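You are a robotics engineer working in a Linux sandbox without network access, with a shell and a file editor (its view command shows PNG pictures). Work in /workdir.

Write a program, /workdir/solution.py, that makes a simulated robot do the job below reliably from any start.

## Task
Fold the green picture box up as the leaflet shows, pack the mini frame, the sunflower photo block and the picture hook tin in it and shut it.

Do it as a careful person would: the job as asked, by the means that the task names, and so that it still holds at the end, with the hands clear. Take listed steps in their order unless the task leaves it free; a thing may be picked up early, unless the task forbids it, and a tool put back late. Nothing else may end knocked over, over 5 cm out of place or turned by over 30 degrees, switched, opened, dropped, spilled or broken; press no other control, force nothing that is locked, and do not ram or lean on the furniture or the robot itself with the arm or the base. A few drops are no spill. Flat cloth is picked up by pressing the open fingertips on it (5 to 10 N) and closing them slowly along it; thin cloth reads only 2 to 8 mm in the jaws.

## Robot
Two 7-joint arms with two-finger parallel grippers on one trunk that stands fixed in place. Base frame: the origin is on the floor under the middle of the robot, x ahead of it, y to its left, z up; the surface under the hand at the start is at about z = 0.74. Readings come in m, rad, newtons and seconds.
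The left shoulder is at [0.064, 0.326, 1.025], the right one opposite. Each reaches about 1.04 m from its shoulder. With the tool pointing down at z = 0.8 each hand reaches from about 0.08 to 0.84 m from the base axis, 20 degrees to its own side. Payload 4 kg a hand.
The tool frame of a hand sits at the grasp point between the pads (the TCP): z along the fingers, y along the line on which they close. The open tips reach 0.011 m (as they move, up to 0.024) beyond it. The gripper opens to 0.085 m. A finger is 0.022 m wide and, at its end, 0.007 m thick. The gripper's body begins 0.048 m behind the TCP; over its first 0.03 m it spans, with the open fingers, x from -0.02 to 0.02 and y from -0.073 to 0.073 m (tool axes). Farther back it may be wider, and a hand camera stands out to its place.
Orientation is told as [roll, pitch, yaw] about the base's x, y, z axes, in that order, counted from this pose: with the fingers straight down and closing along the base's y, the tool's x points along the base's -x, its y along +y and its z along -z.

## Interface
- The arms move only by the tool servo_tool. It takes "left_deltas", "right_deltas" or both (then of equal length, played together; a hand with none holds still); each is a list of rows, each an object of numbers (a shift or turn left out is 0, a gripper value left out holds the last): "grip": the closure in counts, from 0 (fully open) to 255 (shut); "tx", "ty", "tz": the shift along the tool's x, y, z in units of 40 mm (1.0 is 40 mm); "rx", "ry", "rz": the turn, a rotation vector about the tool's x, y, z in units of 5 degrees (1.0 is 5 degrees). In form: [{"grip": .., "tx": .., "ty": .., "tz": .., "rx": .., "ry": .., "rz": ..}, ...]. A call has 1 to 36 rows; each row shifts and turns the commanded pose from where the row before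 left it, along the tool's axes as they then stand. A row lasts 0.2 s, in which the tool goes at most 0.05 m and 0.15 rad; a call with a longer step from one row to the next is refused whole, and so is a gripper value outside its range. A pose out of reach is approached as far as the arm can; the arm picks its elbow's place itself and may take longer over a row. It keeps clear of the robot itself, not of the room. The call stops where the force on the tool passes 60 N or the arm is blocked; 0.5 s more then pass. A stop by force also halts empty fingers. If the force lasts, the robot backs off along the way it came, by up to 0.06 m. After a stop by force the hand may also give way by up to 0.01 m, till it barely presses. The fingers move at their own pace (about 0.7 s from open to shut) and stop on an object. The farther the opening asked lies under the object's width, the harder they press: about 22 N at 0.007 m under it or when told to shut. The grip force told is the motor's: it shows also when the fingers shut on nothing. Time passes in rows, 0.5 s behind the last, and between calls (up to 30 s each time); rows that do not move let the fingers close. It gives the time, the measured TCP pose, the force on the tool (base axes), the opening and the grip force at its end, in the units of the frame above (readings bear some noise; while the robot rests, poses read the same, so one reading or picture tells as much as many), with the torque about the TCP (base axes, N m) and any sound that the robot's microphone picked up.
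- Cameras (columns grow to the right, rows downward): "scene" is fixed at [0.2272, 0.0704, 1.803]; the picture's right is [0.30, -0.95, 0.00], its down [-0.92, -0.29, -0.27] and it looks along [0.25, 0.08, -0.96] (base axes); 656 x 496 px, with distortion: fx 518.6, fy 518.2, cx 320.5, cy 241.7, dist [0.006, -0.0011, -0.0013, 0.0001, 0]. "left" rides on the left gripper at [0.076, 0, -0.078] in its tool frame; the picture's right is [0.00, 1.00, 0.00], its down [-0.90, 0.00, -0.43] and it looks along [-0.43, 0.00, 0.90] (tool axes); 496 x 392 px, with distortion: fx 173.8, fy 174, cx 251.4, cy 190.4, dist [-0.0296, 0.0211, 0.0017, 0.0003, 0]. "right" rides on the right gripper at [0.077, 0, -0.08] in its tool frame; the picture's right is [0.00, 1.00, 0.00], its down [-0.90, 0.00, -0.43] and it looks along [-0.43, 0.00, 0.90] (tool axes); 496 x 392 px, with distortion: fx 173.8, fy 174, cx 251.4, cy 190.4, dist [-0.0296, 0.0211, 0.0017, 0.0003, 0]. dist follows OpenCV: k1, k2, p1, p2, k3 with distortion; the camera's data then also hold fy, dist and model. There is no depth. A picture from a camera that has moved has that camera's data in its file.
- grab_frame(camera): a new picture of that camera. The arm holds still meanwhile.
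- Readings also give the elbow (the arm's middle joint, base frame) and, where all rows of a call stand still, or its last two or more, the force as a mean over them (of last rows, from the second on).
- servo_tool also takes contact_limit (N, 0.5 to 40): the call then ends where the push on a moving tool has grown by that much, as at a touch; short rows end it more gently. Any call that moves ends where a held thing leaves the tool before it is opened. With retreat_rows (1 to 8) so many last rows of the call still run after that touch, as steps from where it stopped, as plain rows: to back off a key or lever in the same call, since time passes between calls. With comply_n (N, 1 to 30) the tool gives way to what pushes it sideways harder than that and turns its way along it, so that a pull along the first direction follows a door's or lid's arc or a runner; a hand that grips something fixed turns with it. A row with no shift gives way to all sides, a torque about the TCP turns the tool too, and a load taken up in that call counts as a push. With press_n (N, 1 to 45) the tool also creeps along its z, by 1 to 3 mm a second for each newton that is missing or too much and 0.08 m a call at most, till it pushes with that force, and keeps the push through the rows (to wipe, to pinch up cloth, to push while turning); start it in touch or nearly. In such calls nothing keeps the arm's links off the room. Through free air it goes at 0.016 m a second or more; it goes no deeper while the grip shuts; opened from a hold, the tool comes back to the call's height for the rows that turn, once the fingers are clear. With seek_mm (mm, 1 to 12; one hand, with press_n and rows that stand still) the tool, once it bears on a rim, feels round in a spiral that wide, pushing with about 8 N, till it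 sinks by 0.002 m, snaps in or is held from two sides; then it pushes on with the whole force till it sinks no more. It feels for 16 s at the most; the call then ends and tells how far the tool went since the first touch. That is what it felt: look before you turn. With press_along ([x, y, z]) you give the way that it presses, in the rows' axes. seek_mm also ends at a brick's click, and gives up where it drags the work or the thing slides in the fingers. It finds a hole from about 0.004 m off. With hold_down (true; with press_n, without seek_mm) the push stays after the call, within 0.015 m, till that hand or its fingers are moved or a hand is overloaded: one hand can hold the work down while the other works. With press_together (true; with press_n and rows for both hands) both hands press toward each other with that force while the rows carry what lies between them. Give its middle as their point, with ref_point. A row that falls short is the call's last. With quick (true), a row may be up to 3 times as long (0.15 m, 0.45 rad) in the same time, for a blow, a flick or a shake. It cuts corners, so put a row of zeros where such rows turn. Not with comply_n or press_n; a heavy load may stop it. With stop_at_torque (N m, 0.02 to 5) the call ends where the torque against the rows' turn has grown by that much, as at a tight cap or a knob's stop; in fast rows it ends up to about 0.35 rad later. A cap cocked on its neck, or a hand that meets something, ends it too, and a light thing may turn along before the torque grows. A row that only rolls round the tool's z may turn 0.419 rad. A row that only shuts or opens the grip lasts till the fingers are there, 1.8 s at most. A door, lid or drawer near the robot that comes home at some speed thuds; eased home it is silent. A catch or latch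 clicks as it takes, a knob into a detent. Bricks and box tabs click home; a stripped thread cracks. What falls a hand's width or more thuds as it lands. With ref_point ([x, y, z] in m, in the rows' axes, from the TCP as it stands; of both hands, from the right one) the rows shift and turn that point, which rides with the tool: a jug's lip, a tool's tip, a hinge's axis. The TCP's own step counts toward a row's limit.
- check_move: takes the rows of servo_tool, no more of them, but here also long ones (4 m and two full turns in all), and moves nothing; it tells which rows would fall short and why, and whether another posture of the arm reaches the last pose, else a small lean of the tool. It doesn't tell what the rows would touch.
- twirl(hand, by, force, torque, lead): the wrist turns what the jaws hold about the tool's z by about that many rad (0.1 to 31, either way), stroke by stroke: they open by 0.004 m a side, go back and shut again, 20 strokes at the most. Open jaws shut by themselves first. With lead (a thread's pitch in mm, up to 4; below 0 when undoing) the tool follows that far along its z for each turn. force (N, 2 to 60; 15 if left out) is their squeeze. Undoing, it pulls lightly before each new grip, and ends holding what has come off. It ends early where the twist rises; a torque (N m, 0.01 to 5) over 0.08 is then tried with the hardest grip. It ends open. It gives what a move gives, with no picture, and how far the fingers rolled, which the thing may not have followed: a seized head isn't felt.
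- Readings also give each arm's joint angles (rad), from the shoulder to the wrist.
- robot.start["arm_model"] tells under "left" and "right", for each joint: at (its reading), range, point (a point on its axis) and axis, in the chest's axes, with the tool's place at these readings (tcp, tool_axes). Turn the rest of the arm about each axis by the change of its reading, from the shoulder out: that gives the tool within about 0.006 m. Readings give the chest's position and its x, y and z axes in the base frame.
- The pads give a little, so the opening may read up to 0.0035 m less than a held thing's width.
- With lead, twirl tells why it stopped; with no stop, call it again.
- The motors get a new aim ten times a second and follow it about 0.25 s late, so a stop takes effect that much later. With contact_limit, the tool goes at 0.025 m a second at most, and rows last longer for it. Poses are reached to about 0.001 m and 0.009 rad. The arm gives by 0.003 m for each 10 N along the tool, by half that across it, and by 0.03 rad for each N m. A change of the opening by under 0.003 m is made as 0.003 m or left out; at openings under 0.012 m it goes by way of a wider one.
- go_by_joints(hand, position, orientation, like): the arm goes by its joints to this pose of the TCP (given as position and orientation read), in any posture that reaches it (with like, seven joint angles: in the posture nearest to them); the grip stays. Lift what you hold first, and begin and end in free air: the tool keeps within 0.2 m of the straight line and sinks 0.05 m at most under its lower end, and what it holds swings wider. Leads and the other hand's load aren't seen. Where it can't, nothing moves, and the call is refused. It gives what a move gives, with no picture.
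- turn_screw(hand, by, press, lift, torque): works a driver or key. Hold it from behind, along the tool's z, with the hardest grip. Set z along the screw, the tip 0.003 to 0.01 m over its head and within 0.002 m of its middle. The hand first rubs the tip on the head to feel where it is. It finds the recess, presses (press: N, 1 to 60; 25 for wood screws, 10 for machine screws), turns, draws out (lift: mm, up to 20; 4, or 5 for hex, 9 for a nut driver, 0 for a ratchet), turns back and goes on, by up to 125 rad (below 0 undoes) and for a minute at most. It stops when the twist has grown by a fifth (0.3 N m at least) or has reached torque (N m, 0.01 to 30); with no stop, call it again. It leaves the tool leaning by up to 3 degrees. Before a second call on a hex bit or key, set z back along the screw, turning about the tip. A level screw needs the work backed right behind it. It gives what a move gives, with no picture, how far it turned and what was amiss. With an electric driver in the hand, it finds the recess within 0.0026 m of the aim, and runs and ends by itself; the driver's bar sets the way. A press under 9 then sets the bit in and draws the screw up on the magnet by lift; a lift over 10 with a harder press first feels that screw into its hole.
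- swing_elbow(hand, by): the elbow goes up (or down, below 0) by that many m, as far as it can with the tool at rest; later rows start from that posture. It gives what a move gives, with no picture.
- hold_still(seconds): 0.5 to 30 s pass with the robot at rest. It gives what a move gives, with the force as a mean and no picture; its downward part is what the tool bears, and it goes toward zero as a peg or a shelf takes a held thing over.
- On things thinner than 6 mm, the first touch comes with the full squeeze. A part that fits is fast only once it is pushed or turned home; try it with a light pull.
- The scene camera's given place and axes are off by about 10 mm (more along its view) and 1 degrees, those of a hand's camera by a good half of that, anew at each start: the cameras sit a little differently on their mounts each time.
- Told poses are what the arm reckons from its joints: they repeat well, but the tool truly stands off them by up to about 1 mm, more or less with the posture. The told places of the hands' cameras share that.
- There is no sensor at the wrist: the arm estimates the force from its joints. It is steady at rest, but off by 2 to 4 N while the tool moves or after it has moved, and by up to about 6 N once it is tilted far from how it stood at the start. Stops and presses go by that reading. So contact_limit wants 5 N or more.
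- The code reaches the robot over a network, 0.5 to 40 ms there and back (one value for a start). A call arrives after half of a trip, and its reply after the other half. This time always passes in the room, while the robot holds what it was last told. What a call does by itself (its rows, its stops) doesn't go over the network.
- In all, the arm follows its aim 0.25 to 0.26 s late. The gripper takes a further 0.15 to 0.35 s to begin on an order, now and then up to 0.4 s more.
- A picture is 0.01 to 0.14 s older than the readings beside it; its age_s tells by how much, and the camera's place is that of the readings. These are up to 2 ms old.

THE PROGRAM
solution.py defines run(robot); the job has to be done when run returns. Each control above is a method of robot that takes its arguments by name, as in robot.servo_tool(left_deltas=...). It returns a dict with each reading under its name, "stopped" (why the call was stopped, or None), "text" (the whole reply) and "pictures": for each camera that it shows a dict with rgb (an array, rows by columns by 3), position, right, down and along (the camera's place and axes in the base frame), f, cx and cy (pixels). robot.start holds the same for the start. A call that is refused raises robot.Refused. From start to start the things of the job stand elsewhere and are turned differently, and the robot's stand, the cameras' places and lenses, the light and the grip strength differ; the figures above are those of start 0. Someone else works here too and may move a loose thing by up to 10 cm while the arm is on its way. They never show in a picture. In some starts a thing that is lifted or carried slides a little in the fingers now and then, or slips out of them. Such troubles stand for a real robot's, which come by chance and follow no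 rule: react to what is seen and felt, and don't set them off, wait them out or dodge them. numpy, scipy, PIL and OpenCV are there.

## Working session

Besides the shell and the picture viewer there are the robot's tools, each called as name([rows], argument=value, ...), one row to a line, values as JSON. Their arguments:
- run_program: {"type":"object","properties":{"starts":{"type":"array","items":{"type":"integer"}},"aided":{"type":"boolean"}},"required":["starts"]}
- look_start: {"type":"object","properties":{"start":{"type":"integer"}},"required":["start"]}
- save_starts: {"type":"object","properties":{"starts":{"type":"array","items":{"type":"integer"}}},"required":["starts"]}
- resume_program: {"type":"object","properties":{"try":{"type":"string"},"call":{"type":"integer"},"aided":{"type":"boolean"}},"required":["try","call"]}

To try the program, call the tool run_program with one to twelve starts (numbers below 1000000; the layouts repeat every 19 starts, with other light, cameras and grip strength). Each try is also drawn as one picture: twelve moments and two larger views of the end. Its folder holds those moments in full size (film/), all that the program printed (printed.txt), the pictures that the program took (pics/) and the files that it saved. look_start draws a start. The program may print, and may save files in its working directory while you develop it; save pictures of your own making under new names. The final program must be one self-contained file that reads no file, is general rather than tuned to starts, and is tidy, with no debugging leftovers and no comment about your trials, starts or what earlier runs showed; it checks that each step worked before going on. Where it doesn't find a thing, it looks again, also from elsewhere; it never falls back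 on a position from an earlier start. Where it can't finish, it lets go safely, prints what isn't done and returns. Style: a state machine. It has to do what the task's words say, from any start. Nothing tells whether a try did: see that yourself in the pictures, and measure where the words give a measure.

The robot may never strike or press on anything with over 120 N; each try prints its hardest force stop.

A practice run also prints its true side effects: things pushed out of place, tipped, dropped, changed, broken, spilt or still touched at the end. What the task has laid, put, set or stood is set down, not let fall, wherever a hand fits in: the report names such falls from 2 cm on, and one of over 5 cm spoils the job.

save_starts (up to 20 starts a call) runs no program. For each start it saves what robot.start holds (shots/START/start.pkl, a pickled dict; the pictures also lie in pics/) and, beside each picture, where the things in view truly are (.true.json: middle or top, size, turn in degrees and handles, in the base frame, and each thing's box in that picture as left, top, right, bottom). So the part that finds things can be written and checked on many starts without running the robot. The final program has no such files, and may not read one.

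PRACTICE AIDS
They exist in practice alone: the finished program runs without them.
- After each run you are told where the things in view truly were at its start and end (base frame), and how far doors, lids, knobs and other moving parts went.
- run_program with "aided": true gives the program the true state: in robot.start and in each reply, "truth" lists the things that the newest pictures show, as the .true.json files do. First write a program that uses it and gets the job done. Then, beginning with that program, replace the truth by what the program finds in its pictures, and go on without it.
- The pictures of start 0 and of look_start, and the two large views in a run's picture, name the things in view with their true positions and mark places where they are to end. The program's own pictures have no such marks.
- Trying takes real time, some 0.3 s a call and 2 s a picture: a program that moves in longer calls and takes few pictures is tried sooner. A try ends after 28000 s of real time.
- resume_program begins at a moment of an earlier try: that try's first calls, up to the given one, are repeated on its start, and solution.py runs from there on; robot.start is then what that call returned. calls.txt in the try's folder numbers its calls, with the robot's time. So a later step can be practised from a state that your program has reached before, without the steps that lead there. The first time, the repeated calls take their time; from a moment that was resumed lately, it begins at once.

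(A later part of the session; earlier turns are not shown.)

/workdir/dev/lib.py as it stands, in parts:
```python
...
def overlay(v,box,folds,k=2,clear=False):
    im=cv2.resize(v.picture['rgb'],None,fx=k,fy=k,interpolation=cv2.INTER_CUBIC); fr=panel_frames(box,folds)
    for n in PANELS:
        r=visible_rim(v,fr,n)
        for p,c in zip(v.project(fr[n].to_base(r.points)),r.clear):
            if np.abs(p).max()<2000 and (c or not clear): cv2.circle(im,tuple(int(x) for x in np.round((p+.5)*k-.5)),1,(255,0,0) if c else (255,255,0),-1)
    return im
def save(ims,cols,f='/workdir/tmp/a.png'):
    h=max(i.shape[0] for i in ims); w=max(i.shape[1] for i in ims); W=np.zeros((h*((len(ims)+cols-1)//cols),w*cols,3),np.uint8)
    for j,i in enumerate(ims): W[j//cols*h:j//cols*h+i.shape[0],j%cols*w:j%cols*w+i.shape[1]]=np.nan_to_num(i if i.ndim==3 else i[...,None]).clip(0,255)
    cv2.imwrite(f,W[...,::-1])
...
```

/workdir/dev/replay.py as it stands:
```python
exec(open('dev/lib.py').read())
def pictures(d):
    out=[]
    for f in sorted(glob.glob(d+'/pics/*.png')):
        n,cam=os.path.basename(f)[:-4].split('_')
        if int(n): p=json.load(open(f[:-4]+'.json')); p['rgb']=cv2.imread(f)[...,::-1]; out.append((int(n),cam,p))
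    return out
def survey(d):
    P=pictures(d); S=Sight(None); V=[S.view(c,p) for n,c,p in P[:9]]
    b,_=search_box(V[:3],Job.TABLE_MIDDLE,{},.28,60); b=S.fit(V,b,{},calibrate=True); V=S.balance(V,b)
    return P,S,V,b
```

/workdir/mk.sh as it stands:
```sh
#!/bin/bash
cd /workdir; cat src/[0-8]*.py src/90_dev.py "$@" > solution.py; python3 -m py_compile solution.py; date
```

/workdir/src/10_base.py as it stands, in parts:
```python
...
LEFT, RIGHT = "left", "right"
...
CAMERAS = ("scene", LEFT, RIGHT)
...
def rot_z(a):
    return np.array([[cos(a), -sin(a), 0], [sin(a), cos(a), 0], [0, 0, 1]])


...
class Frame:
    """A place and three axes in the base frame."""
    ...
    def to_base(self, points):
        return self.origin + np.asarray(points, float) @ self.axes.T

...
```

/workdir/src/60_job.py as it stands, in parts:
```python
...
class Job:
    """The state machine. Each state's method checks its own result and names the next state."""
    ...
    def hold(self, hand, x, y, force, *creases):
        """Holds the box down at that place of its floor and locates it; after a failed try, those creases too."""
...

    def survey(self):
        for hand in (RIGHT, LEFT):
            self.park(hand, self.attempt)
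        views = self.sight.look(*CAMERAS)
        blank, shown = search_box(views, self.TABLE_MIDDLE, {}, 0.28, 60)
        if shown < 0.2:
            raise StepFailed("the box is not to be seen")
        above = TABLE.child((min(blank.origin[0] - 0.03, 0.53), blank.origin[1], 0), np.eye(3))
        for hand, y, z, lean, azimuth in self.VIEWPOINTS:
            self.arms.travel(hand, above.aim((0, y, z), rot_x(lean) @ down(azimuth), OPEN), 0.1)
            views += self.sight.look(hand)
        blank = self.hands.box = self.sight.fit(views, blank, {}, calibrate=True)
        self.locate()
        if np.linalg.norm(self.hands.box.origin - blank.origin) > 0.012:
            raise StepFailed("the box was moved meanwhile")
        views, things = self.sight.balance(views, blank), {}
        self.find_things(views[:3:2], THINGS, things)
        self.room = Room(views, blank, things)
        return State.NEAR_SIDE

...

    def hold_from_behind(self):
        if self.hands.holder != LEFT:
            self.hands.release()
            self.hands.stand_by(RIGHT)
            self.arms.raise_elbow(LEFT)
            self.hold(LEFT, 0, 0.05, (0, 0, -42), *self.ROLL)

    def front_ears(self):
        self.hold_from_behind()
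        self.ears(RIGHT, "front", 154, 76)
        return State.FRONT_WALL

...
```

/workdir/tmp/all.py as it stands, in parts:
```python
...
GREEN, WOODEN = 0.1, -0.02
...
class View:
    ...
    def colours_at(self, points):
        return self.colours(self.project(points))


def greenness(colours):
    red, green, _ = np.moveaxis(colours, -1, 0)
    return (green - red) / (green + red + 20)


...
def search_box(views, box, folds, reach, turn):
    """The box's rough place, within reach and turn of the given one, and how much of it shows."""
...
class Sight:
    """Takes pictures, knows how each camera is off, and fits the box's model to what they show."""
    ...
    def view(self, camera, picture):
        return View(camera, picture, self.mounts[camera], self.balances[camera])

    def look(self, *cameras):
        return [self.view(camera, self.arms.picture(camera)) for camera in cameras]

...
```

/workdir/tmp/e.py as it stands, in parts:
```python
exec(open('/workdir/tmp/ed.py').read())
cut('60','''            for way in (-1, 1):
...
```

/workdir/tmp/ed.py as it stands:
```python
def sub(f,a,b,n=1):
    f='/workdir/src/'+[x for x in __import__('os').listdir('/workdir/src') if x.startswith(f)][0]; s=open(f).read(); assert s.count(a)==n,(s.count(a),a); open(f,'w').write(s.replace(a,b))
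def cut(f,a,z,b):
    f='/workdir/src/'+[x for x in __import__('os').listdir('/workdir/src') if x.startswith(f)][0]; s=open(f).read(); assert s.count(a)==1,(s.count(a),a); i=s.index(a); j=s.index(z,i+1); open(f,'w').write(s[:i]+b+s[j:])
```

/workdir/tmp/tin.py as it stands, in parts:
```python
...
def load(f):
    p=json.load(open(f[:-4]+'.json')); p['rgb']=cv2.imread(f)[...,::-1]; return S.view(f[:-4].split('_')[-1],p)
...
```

View /workdir/runs/070_start46/film.png

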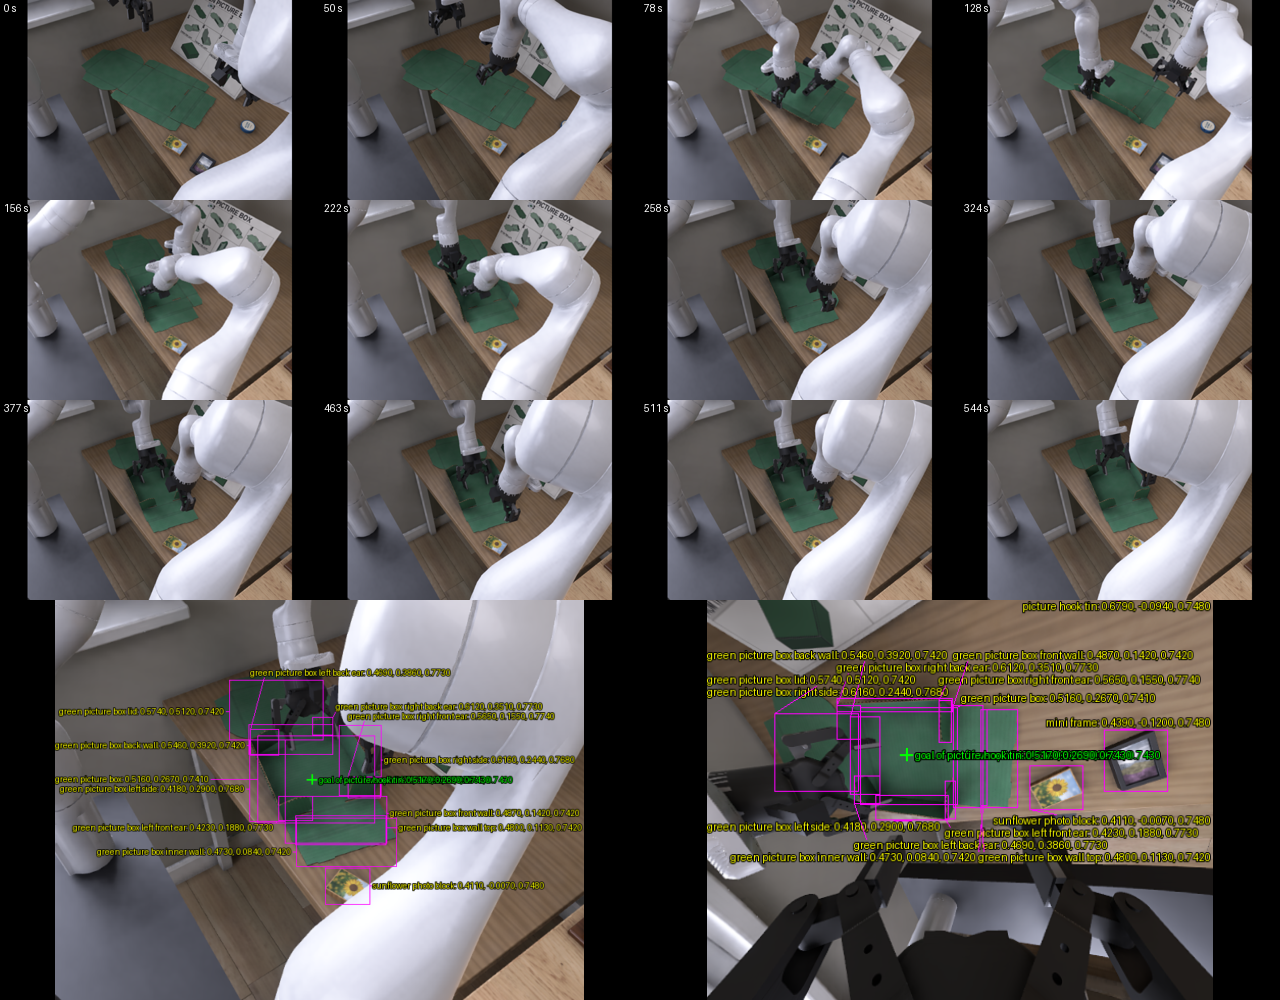

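```bash
cd /workdir && cut -c1-190 runs/070_start46/trace.txt | grep -E "LOC|==" | head -20; cat > tmp/q9.py <<'E'
exec(open('dev/lib.py').read())
d=sys.argv[1]
P=pickle.load(open(d+'/pics.pkl','rb')); L=pickle.load(open(d+'/locs.pkl','rb')); St=pickle.load(open(d+'/states.pkl','rb'))
S=Sight(None); S.mounts=St[-1][2]['mounts']; S.balances=St[-1][2]['balances']
for c in CAMERAS: print(c,S.mounts[c]*1000,S.balances[c].round(3).tolist())
l=[l for l in L if l['call']==int(sys.argv[2])][0]
V=[S.view(p[1],p[3]) for p in P[l['pics'][0]:l['pics'][1]]]; b=Frame(*l['after'][0])
ims=[overlay(v,b,l['before'][1],1) for v in V]
for v in V:
    g=greenness(v.rgb); ims.append(np.dstack([(g<WOODEN)*200,(g>GREEN)*200,np.clip(g*1000+100,0,255)]))
save(ims,3)
E
export OMP_NUM_THREADS=1 OPENBLAS_NUM_THREADS=1; python3 tmp/q9.py runs/070_start46 109
```

```text
== SURVEY try 0 after call 0
20 LOC 0.5197,0.2406,21.6
== NEAR_SIDE try 0 after call 20
27 LOC 0.5198,0.2409,21.6
39 LOC 0.5202,0.2401,21.5 Ns=98
== PLACE_BLANK try 0 after call 39
46 LOC 0.5200,0.2401,21.5
== FAR_SIDE try 0 after call 51
59 LOC 0.5139,0.2688,-11.4
71 LOC 0.5214,0.2803,-11.4 Fs=92
== BACK_EARS try 0 after call 71
79 LOC 0.5158,0.2670,-10.1 Fs=80 FB=86
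87 LOC 0.5192,0.2618,-12.4 Ns=70 NB=94
== FRONT_EARS try 0 after call 87
99 LOC 0.5236,0.2781,-14.2
109 LOC 0.5235,0.2781,-14.2
117 LOC 0.5240,0.2785,-14.1 Fs=84 FF=78
125 LOC 0.5238,0.2790,-14.2 Ns=72 NF=88
== FRONT_WALL try 0 after call 125
134 LOC 0.5254,0.2844,-14.2 fw=0
scene [-0.  0.  0. -0. -0.  0.] [1.0, 1.0, 1.0]
left [-1.97 -4.59 -2.74  0.74  6.77  1.3 ] [1.027, 0.994, 0.965]
right [-0.22 -3.63 -9.76  6.68 -0.49  7.54] [1.048, 1.0, 0.931]
```

View /workdir/tmp/a.png

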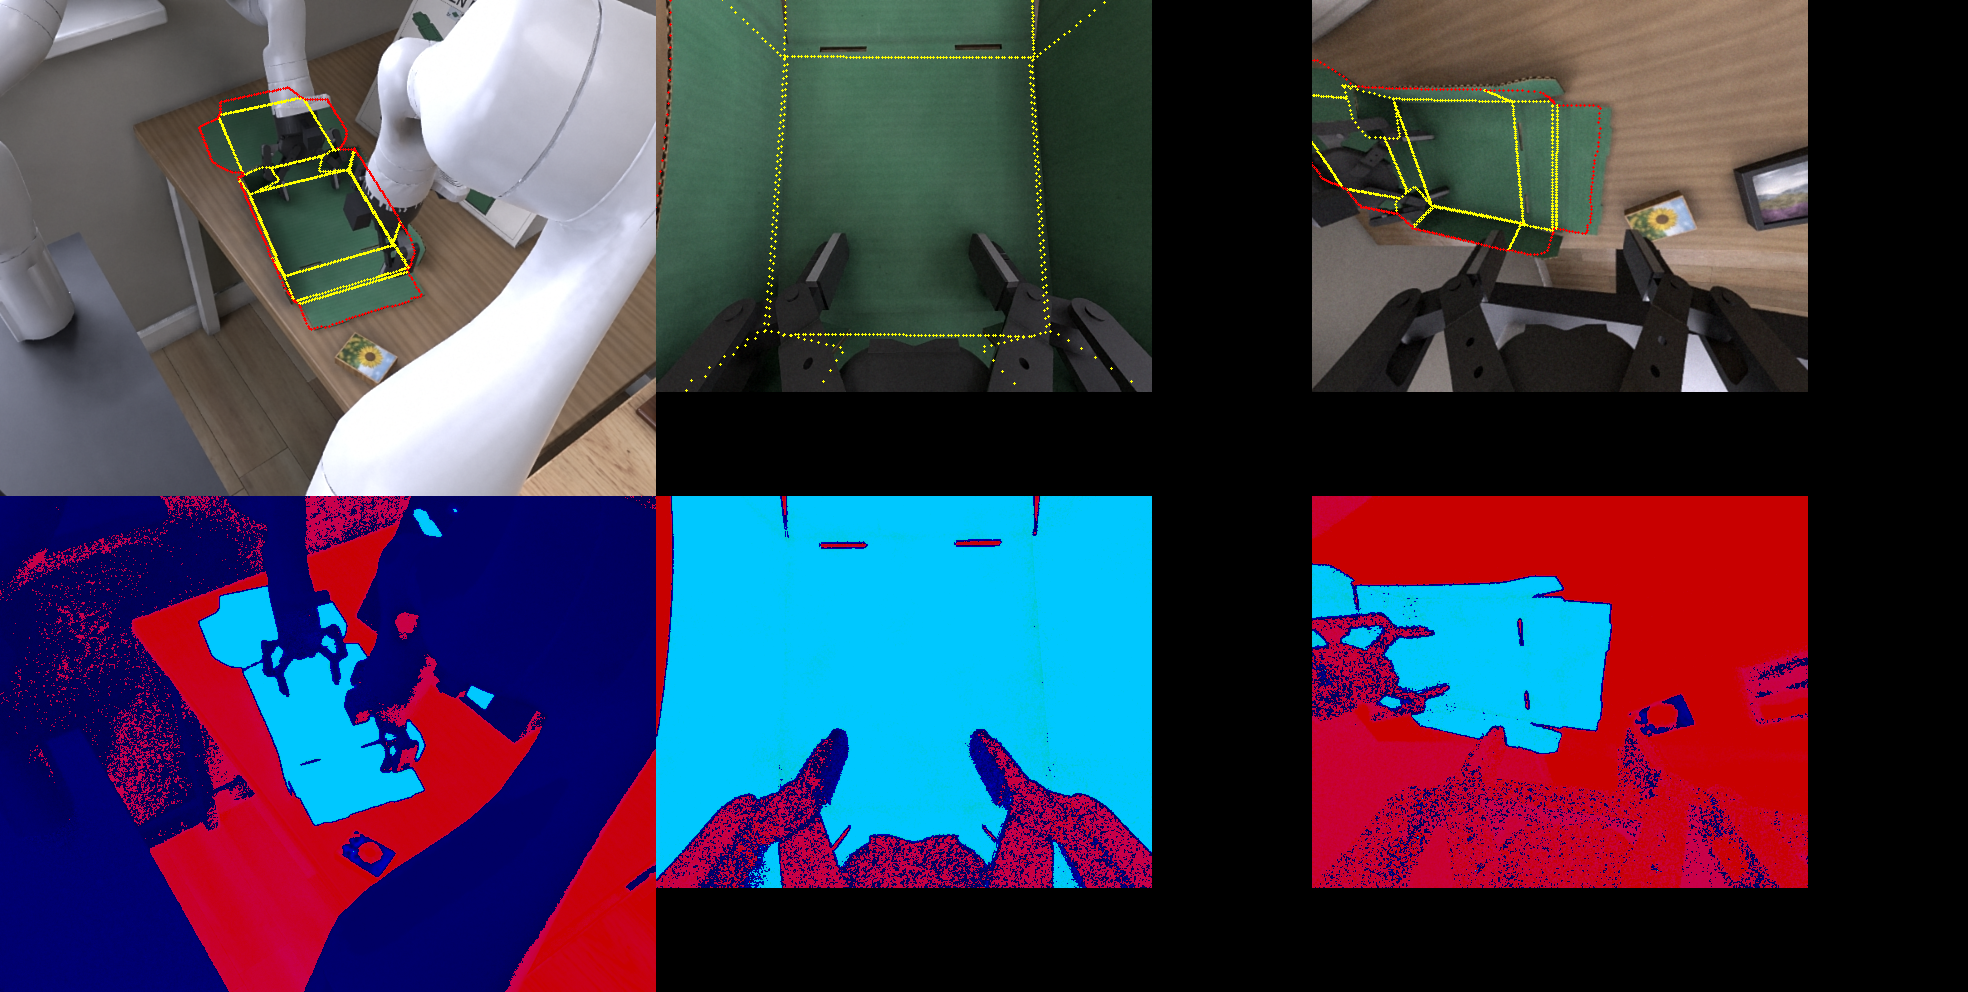

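```bash
cd /workdir && cat > tmp/q10.py <<'E'
exec(open('dev/lib.py').read())
d='runs/070_start46'
P=pickle.load(open(d+'/pics.pkl','rb'))
ims=[p[3]['rgb'] for p in P if p[1]=='scene'][:6]; print([p[0] for p in P if p[1]=='scene'][:6], P[0][3]['position'])
save([cv2.resize(i,None,fx=.6,fy=.6) for i in ims],3)
for d in sorted(glob.glob('runs/070*')+glob.glob('runs/069*')):
    s=pickle.load(open(d+'/states.pkl','rb'))[-1][2]; p=pickle.load(open(d+'/pics.pkl','rb'))[0][3]; L=pickle.load(open(d+'/log.pkl','rb'))
    print(d,s['mounts']['scene']*1000,s['balances']['scene'],np.array(p['position']),np.array(L[1][1]['left_elbow']),np.array(L[1][1]['right_elbow']))
E
export OMP_NUM_THREADS=1 OPENBLAS_NUM_THREADS=1; python3 tmp/q10.py
```

```text
[3, 18, 25, 37, 44, 57] [ 0.1  -0.34  1.51]
runs/069_start38 [ 0.44 -4.86 14.13  0.43 -3.61 20.89] [1.04 0.99 0.94] [0.14 0.06 2.14] [0.07 0.34 1.45] [ 0.12 -0.31  1.44]
runs/069_start41 [-3.84  1.16 -0.98 -6.76 13.91  9.51] [1.03 0.98 0.98] [ 0.32 -0.1   1.8 ] [0.07 0.34 1.45] [ 0.13 -0.32  1.44]
runs/069_start42 [  0.28   1.86  11.4  -16.99 -11.59  -9.15] [1.04 0.97 0.97] [0.21 0.49 2.14] [0.07 0.34 1.45] [ 0.12 -0.31  1.44]
runs/069_start43 [  6.91  10.48  -4.14  10.05   9.13 -10.25] [1.05 0.98 0.95] [0.46 0.04 1.82] [0.07 0.34 1.45] [ 0.13 -0.32  1.44]
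runs/069_start45 [-5.95 -8.65 -4.21 10.5   5.   -5.91] [1.04 0.99 0.96] [ 0.39 -0.68  1.24] [0.07 0.34 1.45] [ 0.13 -0.31  1.44]
runs/069_start46 [ 0. -0. -0. -0.  0. -0.] [1. 1. 1.] [ 0.1  -0.34  1.51] [0.07 0.34 1.45] [ 0.13 -0.31  1.44]
runs/069_start48 [-8.15  1.79 -2.37  1.92  3.76 19.97] [1.07 0.98 0.93] [ 0.22 -0.61  1.49] [0.07 0.34 1.45] [ 0.12 -0.32  1.44]
runs/069_start50 [ -2.58   0.95 -14.21  -2.73   4.82 -14.57] [1.04 0.97 0.98] [ 0.33 -0.09  1.75] [0.08 0.34 1.45] [ 0.13 -0.32  1.44]
runs/070_start2010 [ 3.81  1.43 19.44 10.58  0.53  3.59] [1.01 0.98 1.01] [ 0.25 -0.05  1.79] [0.08 0.34 1.44] [ 0.13 -0.32  1.44]
runs/070_start43 [  7.47  10.65  -3.95  10.22   8.7  -10.15] [1.05 0.98 0.95] [0.46 0.04 1.82] [0.07 0.34 1.45] [ 0.13 -0.32  1.44]
runs/070_start46 [-0.  0.  0. -0. -0.  0.] [1. 1. 1.] [ 0.1  -0.34  1.51] [0.07 0.34 1.45] [ 0.12 -0.31  1.44]
runs/070_start57 [ -4.14 -15.79   8.99  -1.21   9.26 -13.45] [0.96 1.02 1.05] [ 0.18 -0.02  1.77] [0.08 0.34 1.45] [ 0.13 -0.31  1.44]
runs/070_start59 [  3.2    1.12  12.28  -7.54 -11.14  -8.66] [1.07 0.97 0.94] [0.35 0.04 1.8 ] [0.08 0.34 1.45] [ 0.13 -0.32  1.44]
runs/070_start60 [-3.95  4.03  4.26  4.6  -5.4  -0.42] [1.04 0.97 0.98] [ 0.32 -0.15  1.79] [0.07 0.34 1.44] [ 0.13 -0.31  1.44]
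runs/070_start61 [-1.29  2.48 12.17  7.92 -2.78 -6.02] [1.01 0.97 1.03] [0.12 0.49 2.11] [0.07 0.34 1.45] [ 0.13 -0.31  1.44]
runs/070_start63 [ 3.62 -4.65  7.8   8.71 13.45  6.77] [1.05 0.97 0.97] [ 0.36 -0.02  1.8 ] [0.07 0.34 1.45] [ 0.13 -0.32  1.44]
runs/070_start64 [-12.59  -7.98   8.87   1.51 -25.96  -6.09] [1.02 0.98 0.98] [0.32 0.16 1.86] [0.08 0.34 1.45] [ 0.13 -0.31  1.44]
runs/070_start67 [ -2.47  11.22 -19.36  -4.41  10.57 -17.1 ] [1.05 0.97 0.97] [ 0.21 -0.01  1.82] [0.07 0.34 1.45] [ 0.13 -0.32  1.44]
runs/070_start74 [ 8.82  3.26  8.95  0.06 25.71  7.58] [1.   0.97 1.03] [0.43 0.24 1.79] [0.08 0.34 1.45] [ 0.13 -0.32  1.44]
runs/070_start75 [ -2.43  12.93 -12.3   -7.25  -0.09   2.62] [1.08 0.97 0.91] [0.2  0.1  2.12] [0.07 0.34 1.45] [ 0.13 -0.32  1.44]
```

View /workdir/tmp/a.png

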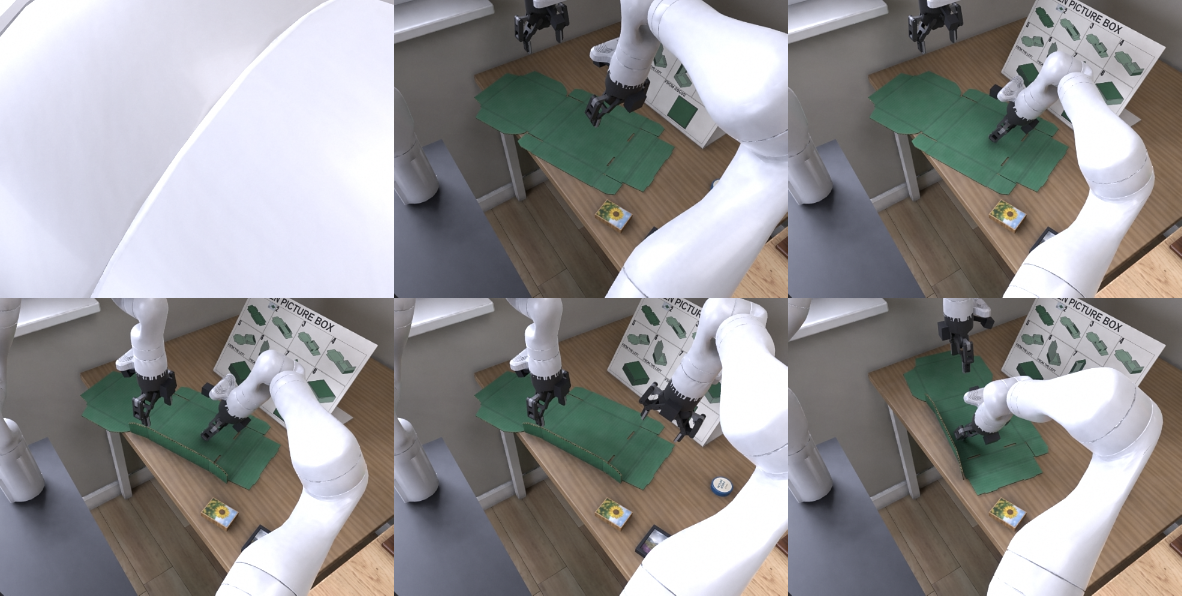

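```bash
cd /workdir && cat > tmp/q11.py <<'E'
exec(open('dev/replay.py').read())
seen=set()
for d in sorted(glob.glob('runs/0[5-7]*'),reverse=True):
    k=int(d.split('start')[1])
    fs=sorted(glob.glob(d+'/pics/*.png'))
    if k in seen or len(fs)<25 or k%2!=int(sys.argv[1]): continue
    P=[]
    for f in fs[:16]:
        n,cam=os.path.basename(f)[:-4].split('_')
        if int(n): p=json.load(open(f[:-4]+'.json')); p['rgb']=cv2.imread(f)[...,::-1]; P.append((int(n),cam,p))
    if [p[1] for p in P[:10]]!=['scene','left','right']+['left']*3+['right']*3+['scene']: continue
    seen.add(k); S=Sight(None); V=[S.view(c,p) for n,c,p in P[:10]]
    b,s=search_box(V[:3],Job.TABLE_MIDDLE,{},.28,60)
    print(d[5:],k%19,np.array(P[0][2]['position']),f'{s:.2f}',*[f'{search_box([v],b,{},.05,4)[1]:.2f}' for v in (V[0],V[9])],flush=True)
E
export OMP_NUM_THREADS=1 OPENBLAS_NUM_THREADS=1; (python3 tmp/q11.py 0 > tmp/d0.txt & python3 tmp/q11.py 1 > tmp/d1.txt; wait); cat tmp/d0.txt tmp/d1.txt | awk '{print $(NF-1), $0}' | sort -n | cut -d' ' -f2- | head -40; cat tmp/d0.txt tmp/d1.txt | wc -l; ls shots | wc -l
```

```text
070_start46 8 [ 0.1  -0.34  1.51] 0.35 0.00 0.59
069_start45 7 [ 0.39 -0.68  1.24] 0.34 0.50 0.50
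064_start2012 17 [ 0.34 -0.54  1.46] 0.30 0.61 0.49
056_start9 9 [-0.17 -0.57  1.76] 0.59 0.64 0.62
058_start29 10 [0.26 0.37 1.79] 0.43 0.64 0.67
059_start109 14 [-0.01  0.27  2.03] 0.48 0.64 0.53
056_start5 5 [0.46 0.13 1.83] 0.44 0.65 0.55
062_start121 7 [ 0.4  -0.11  1.82] 0.41 0.65 0.55
064_start2002 7 [ 0.35 -0.01  1.83] 0.65 0.66 0.59
064_start2009 14 [-0.61 -0.53  1.94] 0.40 0.66 0.61
063_start128 14 [-0.17 -0.46  1.81] 0.59 0.68 0.71
064_start2004 9 [0.02 0.34 2.14] 0.33 0.69 0.62
059_start107 12 [ 0.27 -0.01  1.76] 0.42 0.70 0.62
056_start15 15 [0.03 0.11 2.08] 0.41 0.71 0.76
070_start59 2 [0.35 0.04 1.8 ] 0.50 0.71 0.63
058_start19 0 [0.02 0.09 2.11] 0.47 0.72 0.57
059_start103 8 [0.32 0.02 1.79] 0.40 0.72 0.68
062_start116 2 [0.17 0.06 1.77] 0.49 0.72 0.61
064_start1997 2 [0.29 0.14 1.81] 0.48 0.72 0.55
064_start2003 8 [0.19 0.17 1.78] 0.41 0.72 0.74
069_start38 0 [0.14 0.06 2.14] 0.52 0.72 0.65
054_start12 12 [ 0.45 -0.05  1.79] 0.49 0.73 0.59
057_start20 1 [ 0.3  -0.15  1.79] 0.53 0.73 0.57
057_start27 8 [ 0.28 -0.06  1.75] 0.47 0.73 0.62
058_start35 16 [0.13 0.66 1.52] 0.49 0.73 0.84
054_start14 14 [0.09 0.3  2.06] 0.67 0.74 0.69
058_start37 18 [0.22 0.12 1.76] 0.48 0.74 0.66
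054_start0 0 [0.23 0.07 1.8 ] 0.47 0.76 0.69
059_start104 9 [-0.04 -0.28  1.59] 0.57 0.76 0.66
062_start117 3 [ 0.27 -0.33  2.1 ] 0.44 0.76 0.59
062_start122 8 [ 0.3  -0.04  1.77] 0.34 0.76 0.67
058_start33 14 [-0.   -0.33  1.49] 0.47 0.77 0.74
064_start2007 12 [0.33 0.02 1.79] 0.34 0.77 0.66
056_start3 3 [0.4  0.05 1.84] 0.53 0.78 0.62
063_start127 13 [0.36 0.12 1.83] 0.61 0.78 0.59
070_start61 4 [0.12 0.49 2.11] 0.47 0.78 0.67
057_start26 7 [0.13 0.44 2.16] 0.46 0.79 0.59
064_start126 12 [ 0.3  -0.07  1.75] 0.62 0.79 0.60
069_start48 10 [ 0.22 -0.61  1.49] 0.61 0.79 0.68
058_start21 2 [ 0.38 -0.01  1.8 ] 0.48 0.80 0.60
82
19
```

```bash
cd /workdir && python3 - <<'E'
exec(open('/workdir/tmp/ed.py').read())
sub('60','''    def survey(self):
        for hand in (RIGHT, LEFT):''','''    def survey(self):
        """Calibrates the cameras on the flat box. The scene camera looks again while an arm hides it."""
        def shows(view):
            return search_box([view], blank, {}, 0.05, 4)[1]

        for hand in (RIGHT, LEFT):''')
sub('60','''            views += self.sight.look(hand)
''','''            views += self.sight.look(hand)
            if shows(views[0]) < 0.6:
                views[0] = max(views[0], *self.sight.look("scene"), key=shows)
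''')
sub('60','''    def hold_from_behind(self):''','''    def hold_from_behind(self, *creases):''')
sub('60','''self.hold(LEFT, 0, 0.05, (0, 0, -42), *self.ROLL)''','''self.hold(LEFT, 0, 0.05, (0, 0, -42), *creases)''')
sub('60','''        self.hold_from_behind()
        self.hands.fold_front''','''        self.hold_from_behind("front wall")
        self.hands.fold_front''')
sub('60','''        self.hold_from_behind()
        if not self.attempt''','''        self.hold_from_behind(*self.ROLL)
        if not self.attempt''')
E
./mk.sh
```

```text
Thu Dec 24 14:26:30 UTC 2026
```

save_starts(starts=[300,301,302,303,304,305,306,307,308,309,310,311,312,313,314,315,316,317,318,319])

```text
shots/300: start.pkl, pics/000_scene.true.json, pics/000_right.true.json, pics/000_left.true.json
shots/301: start.pkl, pics/000_scene.true.json, pics/000_right.true.json, pics/000_left.true.json
shots/302: start.pkl, pics/000_scene.true.json, pics/000_right.true.json, pics/000_left.true.json
shots/303: start.pkl, pics/000_scene.true.json, pics/000_right.true.json, pics/000_left.true.json
shots/304: start.pkl, pics/000_scene.true.json, pics/000_right.true.json, pics/000_left.true.json
shots/305: start.pkl, pics/000_scene.true.json, pics/000_right.true.json, pics/000_left.true.json
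shots/306: start.pkl, pics/000_scene.true.json, pics/000_right.true.json, pics/000_left.true.json
shots/307: start.pkl, pics/000_scene.true.json, pics/000_right.true.json, pics/000_left.true.json
shots/308: start.pkl, pics/000_scene.true.json, pics/000_right.true.json, pics/000_left.true.json
shots/309: start.pkl, pics/000_scene.true.json, pics/000_right.true.json, pics/000_left.true.json
shots/310: start.pkl, pics/000_scene.true.json, pics/000_right.true.json, pics/000_left.true.json
shots/311: start.pkl, pics/000_scene.true.json, pics/000_right.true.json, pics/000_left.true.json
shots/312: start.pkl, pics/000_scene.true.json, pics/000_right.true.json, pics/000_left.true.json
shots/313: start.pkl, pics/000_scene.true.json, pics/000_right.true.json, pics/000_left.true.json
shots/314: start.pkl, pics/000_scene.true.json, pics/000_right.true.json, pics/000_left.true.json
shots/315: start.pkl, pics/000_scene.true.json, pics/000_right.true.json, pics/000_left.true.json
shots/316: start.pkl, pics/000_scene.true.json, pics/000_right.true.json, pics/000_left.true.json
shots/317: start.pkl, pics/000_scene.true.json, pics/000_right.true.json, pics/000_left.true.json
shots/318: start.pkl, pics/000_scene.true.json, pics/000_right.true.json, pics/000_left.true.json
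shots/319: start.pkl, pics/000_scene.true.json, pics/000_right.true.json, pics/000_left.true.json
```

save_starts(starts=[320,321,322,323,324,325,326,327,328,329,330,331,332,333,334,335,336,337,338,339])

```text
shots/320: start.pkl, pics/000_scene.true.json, pics/000_right.true.json, pics/000_left.true.json
shots/321: start.pkl, pics/000_scene.true.json, pics/000_right.true.json, pics/000_left.true.json
shots/322: start.pkl, pics/000_scene.true.json, pics/000_right.true.json, pics/000_left.true.json
shots/323: start.pkl, pics/000_scene.true.json, pics/000_right.true.json, pics/000_left.true.json
shots/324: start.pkl, pics/000_scene.true.json, pics/000_right.true.json, pics/000_left.true.json
shots/325: start.pkl, pics/000_scene.true.json, pics/000_right.true.json, pics/000_left.true.json
shots/326: start.pkl, pics/000_scene.true.json, pics/000_right.true.json, pics/000_left.true.json
shots/327: start.pkl, pics/000_scene.true.json, pics/000_right.true.json, pics/000_left.true.json
shots/328: start.pkl, pics/000_scene.true.json, pics/000_right.true.json, pics/000_left.true.json
shots/329: start.pkl, pics/000_scene.true.json, pics/000_right.true.json, pics/000_left.true.json
shots/330: start.pkl, pics/000_scene.true.json, pics/000_right.true.json, pics/000_left.true.json
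shots/331: start.pkl, pics/000_scene.true.json, pics/000_right.true.json, pics/000_left.true.json
shots/332: start.pkl, pics/000_scene.true.json, pics/000_right.true.json, pics/000_left.true.json
shots/333: start.pkl, pics/000_scene.true.json, pics/000_right.true.json, pics/000_left.true.json
shots/334: start.pkl, pics/000_scene.true.json, pics/000_right.true.json, pics/000_left.true.json
shots/335: start.pkl, pics/000_scene.true.json, pics/000_right.true.json, pics/000_left.true.json
shots/336: start.pkl, pics/000_scene.true.json, pics/000_right.true.json, pics/000_left.true.json
shots/337: start.pkl, pics/000_scene.true.json, pics/000_right.true.json, pics/000_left.true.json
shots/338: start.pkl, pics/000_scene.true.json, pics/000_right.true.json, pics/000_left.true.json
shots/339: start.pkl, pics/000_scene.true.json, pics/000_right.true.json, pics/000_left.true.json
```

save_starts(starts=[340,341,342,343,344,345,346,347,348,349,350,351,352,353,354,355,356,357,358,359])

```text
shots/340: start.pkl, pics/000_scene.true.json, pics/000_right.true.json, pics/000_left.true.json
shots/341: start.pkl, pics/000_scene.true.json, pics/000_right.true.json, pics/000_left.true.json
shots/342: start.pkl, pics/000_scene.true.json, pics/000_right.true.json, pics/000_left.true.json
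shots/343: start.pkl, pics/000_scene.true.json, pics/000_right.true.json, pics/000_left.true.json
shots/344: start.pkl, pics/000_scene.true.json, pics/000_right.true.json, pics/000_left.true.json
shots/345: start.pkl, pics/000_scene.true.json, pics/000_right.true.json, pics/000_left.true.json
shots/346: start.pkl, pics/000_scene.true.json, pics/000_right.true.json, pics/000_left.true.json
shots/347: start.pkl, pics/000_scene.true.json, pics/000_right.true.json, pics/000_left.true.json
shots/348: start.pkl, pics/000_scene.true.json, pics/000_right.true.json, pics/000_left.true.json
shots/349: start.pkl, pics/000_scene.true.json, pics/000_right.true.json, pics/000_left.true.json
shots/350: start.pkl, pics/000_scene.true.json, pics/000_right.true.json, pics/000_left.true.json
shots/351: start.pkl, pics/000_scene.true.json, pics/000_right.true.json, pics/000_left.true.json
shots/352: start.pkl, pics/000_scene.true.json, pics/000_right.true.json, pics/000_left.true.json
shots/353: start.pkl, pics/000_scene.true.json, pics/000_right.true.json, pics/000_left.true.json
shots/354: start.pkl, pics/000_scene.true.json, pics/000_right.true.json, pics/000_left.true.json
shots/355: start.pkl, pics/000_scene.true.json, pics/000_right.true.json, pics/000_left.true.json
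shots/356: start.pkl, pics/000_scene.true.json, pics/000_right.true.json, pics/000_left.true.json
shots/357: start.pkl, pics/000_scene.true.json, pics/000_right.true.json, pics/000_left.true.json
shots/358: start.pkl, pics/000_scene.true.json, pics/000_right.true.json, pics/000_left.true.json
shots/359: start.pkl, pics/000_scene.true.json, pics/000_right.true.json, pics/000_left.true.json
```

save_starts(starts=[360,361,362,363,364,365,366,367,368,369,370,371,372,373,374,375,376,377,378,379])

```text
shots/360: start.pkl, pics/000_scene.true.json, pics/000_right.true.json, pics/000_left.true.json
shots/361: start.pkl, pics/000_scene.true.json, pics/000_right.true.json, pics/000_left.true.json
shots/362: start.pkl, pics/000_scene.true.json, pics/000_right.true.json, pics/000_left.true.json
shots/363: start.pkl, pics/000_scene.true.json, pics/000_right.true.json, pics/000_left.true.json
shots/364: start.pkl, pics/000_scene.true.json, pics/000_right.true.json, pics/000_left.true.json
shots/365: start.pkl, pics/000_scene.true.json, pics/000_right.true.json, pics/000_left.true.json
shots/366: start.pkl, pics/000_scene.true.json, pics/000_right.true.json, pics/000_left.true.json
shots/367: start.pkl, pics/000_scene.true.json, pics/000_right.true.json, pics/000_left.true.json
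shots/368: start.pkl, pics/000_scene.true.json, pics/000_right.true.json, pics/000_left.true.json
shots/369: start.pkl, pics/000_scene.true.json, pics/000_right.true.json, pics/000_left.true.json
shots/370: start.pkl, pics/000_scene.true.json, pics/000_right.true.json, pics/000_left.true.json
shots/371: start.pkl, pics/000_scene.true.json, pics/000_right.true.json, pics/000_left.true.json
shots/372: start.pkl, pics/000_scene.true.json, pics/000_right.true.json, pics/000_left.true.json
shots/373: start.pkl, pics/000_scene.true.json, pics/000_right.true.json, pics/000_left.true.json
shots/374: start.pkl, pics/000_scene.true.json, pics/000_right.true.json, pics/000_left.true.json
shots/375: start.pkl, pics/000_scene.true.json, pics/000_right.true.json, pics/000_left.true.json
shots/376: start.pkl, pics/000_scene.true.json, pics/000_right.true.json, pics/000_left.true.json
shots/377: start.pkl, pics/000_scene.true.json, pics/000_right.true.json, pics/000_left.true.json
shots/378: start.pkl, pics/000_scene.true.json, pics/000_right.true.json, pics/000_left.true.json
shots/379: start.pkl, pics/000_scene.true.json, pics/000_right.true.json, pics/000_left.true.json
```

save_starts(starts=[380,381,382,383,384,385,386,387,388,389,390,391,392,393,394,395,396,397,398,399])

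```text
shots/380: start.pkl, pics/000_scene.true.json, pics/000_right.true.json, pics/000_left.true.json
shots/381: start.pkl, pics/000_scene.true.json, pics/000_right.true.json, pics/000_left.true.json
shots/382: start.pkl, pics/000_scene.true.json, pics/000_right.true.json, pics/000_left.true.json
shots/383: start.pkl, pics/000_scene.true.json, pics/000_right.true.json, pics/000_left.true.json
shots/384: start.pkl, pics/000_scene.true.json, pics/000_right.true.json, pics/000_left.true.json
shots/385: start.pkl, pics/000_scene.true.json, pics/000_right.true.json, pics/000_left.true.json
shots/386: start.pkl, pics/000_scene.true.json, pics/000_right.true.json, pics/000_left.true.json
shots/387: start.pkl, pics/000_scene.true.json, pics/000_right.true.json, pics/000_left.true.json
shots/388: start.pkl, pics/000_scene.true.json, pics/000_right.true.json, pics/000_left.true.json
shots/389: start.pkl, pics/000_scene.true.json, pics/000_right.true.json, pics/000_left.true.json
shots/390: start.pkl, pics/000_scene.true.json, pics/000_right.true.json, pics/000_left.true.json
shots/391: start.pkl, pics/000_scene.true.json, pics/000_right.true.json, pics/000_left.true.json
shots/392: start.pkl, pics/000_scene.true.json, pics/000_right.true.json, pics/000_left.true.json
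shots/393: start.pkl, pics/000_scene.true.json, pics/000_right.true.json, pics/000_left.true.json
shots/394: start.pkl, pics/000_scene.true.json, pics/000_right.true.json, pics/000_left.true.json
shots/395: start.pkl, pics/000_scene.true.json, pics/000_right.true.json, pics/000_left.true.json
shots/396: start.pkl, pics/000_scene.true.json, pics/000_right.true.json, pics/000_left.true.json
shots/397: start.pkl, pics/000_scene.true.json, pics/000_right.true.json, pics/000_left.true.json
shots/398: start.pkl, pics/000_scene.true.json, pics/000_right.true.json, pics/000_left.true.json
shots/399: start.pkl, pics/000_scene.true.json, pics/000_right.true.json, pics/000_left.true.json
```

```bash
cd /workdir && cat > tmp/q12.py <<'E'
exec(open('dev/lib.py').read())
R=[]
for k in range(300,400):
    P=pickle.load(open(f'shots/{k}/start.pkl','rb'))['pictures']; p=P['scene']; c=np.array(p['position'])
    T={}
    for f in glob.glob(f'shots/{k}/pics/*.true.json'): T.update({t['name']:t for t in json.load(open(f))['things']})
    t=T['green picture box']; b=Frame((*t['centre'][:2],.74),rot_z(t['yaw'])); S=Sight(None); st=[]
    for cam in CAMERAS:
        v=S.view(cam,P[cam]); g=v.colours_at(b.to_base([(x,y,0) for x in np.arange(-.08,.08,.01) for y in np.arange(-.18,.33,.01)])); g=g[greenness(g)>.05]
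        w=v.colours_at(b.to_base([(x,y,0) for x in (-.17,.17) for y in np.arange(-.2,.4,.005)])); w=w[greenness(w)<-.03]
        st.append((np.median(g[:,1]),np.median(greenness(g)),np.median(greenness(w)),np.percentile(g[:,1],95)/np.percentile(g[:,1],10)) if len(g)>20 and len(w)>5 else (np.nan,)*4)
    st=np.array(st); r=c-b.origin
    R.append((k,k%19,*c,min(np.linalg.norm(c-(.07,.34,1.45)),np.linalg.norm(c-(.13,-.31,1.44))),np.degrees(np.arcsin(r[2]/np.linalg.norm(r))),p['f']/np.linalg.norm(r),np.nanmin(st[:,0]),np.nanmax(st[:,0]),np.nanmin(st[:,1]),np.nanmax(st[:,2]),np.nanmax(st[:,3])))
R=np.array(R); print('k lay x y z elbow elev res dark bright green wood sun'); print(np.median(R,0))
for name,j,s,n in (('elbow',5,1,8),('elev',6,1,5),('res',7,1,2),('dark',8,1,2),('bright',9,-1,2),('green',10,1,2),('wood',11,-1,2),('sun',12,-1,2)):
    print(name)
    for r in R[np.argsort(s*R[:,j])][:n]: print('  ',' '.join(f'{x:.3g}' for x in r))
E
export OMP_NUM_THREADS=1 OPENBLAS_NUM_THREADS=1; python3 tmp/q12.py 2>&1 | tail -40
```

```text
k lay x y z elbow elev res dark bright green wood sun
[349.5    9.     0.26  -0.01   1.8    0.5   71.69 471.73 103.97 121.58   0.18  -0.08   1.37]
elbow
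   312 8 0.0549 -0.345 1.48 0.0923 44.7 614 89.9 127 0.161 -0.0876 1.17
   394 14 -0.0208 -0.354 1.46 0.159 47.8 703 94.8 136 0.2 -0.0621 1.38
   337 14 -0.0214 -0.36 1.46 0.16 47.4 704 83.5 117 0.188 -0.0857 1.43
   370 9 -0.0045 -0.397 1.51 0.173 44.7 628 106 154 0.17 -0.0803 1.75
   375 14 -0.0354 -0.383 1.42 0.182 44.9 682 98.1 109 0.17 -0.0764 1.39
   356 14 0.0155 -0.236 1.57 0.186 56.4 689 112 122 0.168 -0.0921 1.38
   313 9 -0.0071 -0.441 1.46 0.19 41.4 631 76.8 101 0.196 -0.0734 1.63
   351 9 0.185 -0.368 1.63 0.204 53.5 603 88 110 0.162 -0.0794 1.76
elev
   332 9 0.193 -0.694 1.06 0.545 18.2 631 84.2 109 0.187 -0.0686 1.73
   339 16 0.102 -0.658 1.05 0.522 18.9 708 103 123 0.161 -0.086 1.19
   398 18 0.141 -0.65 1.06 0.512 19.4 716 131 151 0.187 -0.0368 1.31
   327 4 -0.0178 -0.84 1.21 0.596 20 498 106 111 0.173 -0.0833 1.33
   390 10 0.223 -0.969 1.6 0.685 36.7 475 90 112 0.179 -0.0657 1.27
res
   330 7 0.278 0.406 1.84 0.447 76.5 332 82.2 93 0.171 -0.0788 1.38
   392 12 0.435 -0.0634 1.79 0.524 72.4 372 85.5 101 0.172 -0.0936 1.5
dark
   317 13 0.168 0.557 1.65 0.314 57.9 413 73.8 121 0.195 -0.0599 1.54
   313 9 -0.0071 -0.441 1.46 0.19 41.4 631 76.8 101 0.196 -0.0734 1.63
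bright
   324 1 0.258 -0.0963 1.8 0.437 71.7 385 110 190 0.187 -0.0778 1.3
   326 3 0.297 -0.0177 1.81 0.503 76.1 502 135 159 0.174 -0.0805 1.42
green
   391 11 0.168 0.156 2.08 0.662 73 489 90.7 102 0.135 -0.0747 1.38
   362 1 0.332 0.0109 1.84 0.549 78.5 407 89.9 109 0.144 -0.105 1.44
wood
   398 18 0.141 -0.65 1.06 0.512 19.4 716 131 151 0.187 -0.0368 1.31
   360 18 0.46 0.344 1.8 0.521 79.6 413 109 129 0.204 -0.0404 1.47
sun
   345 3 0.422 -0.164 1.81 0.492 74.7 388 133 149 0.179 -0.0889 1.83
   383 3 0.327 -0.065 1.81 0.489 76 472 139 155 0.168 -0.0803 1.79
```

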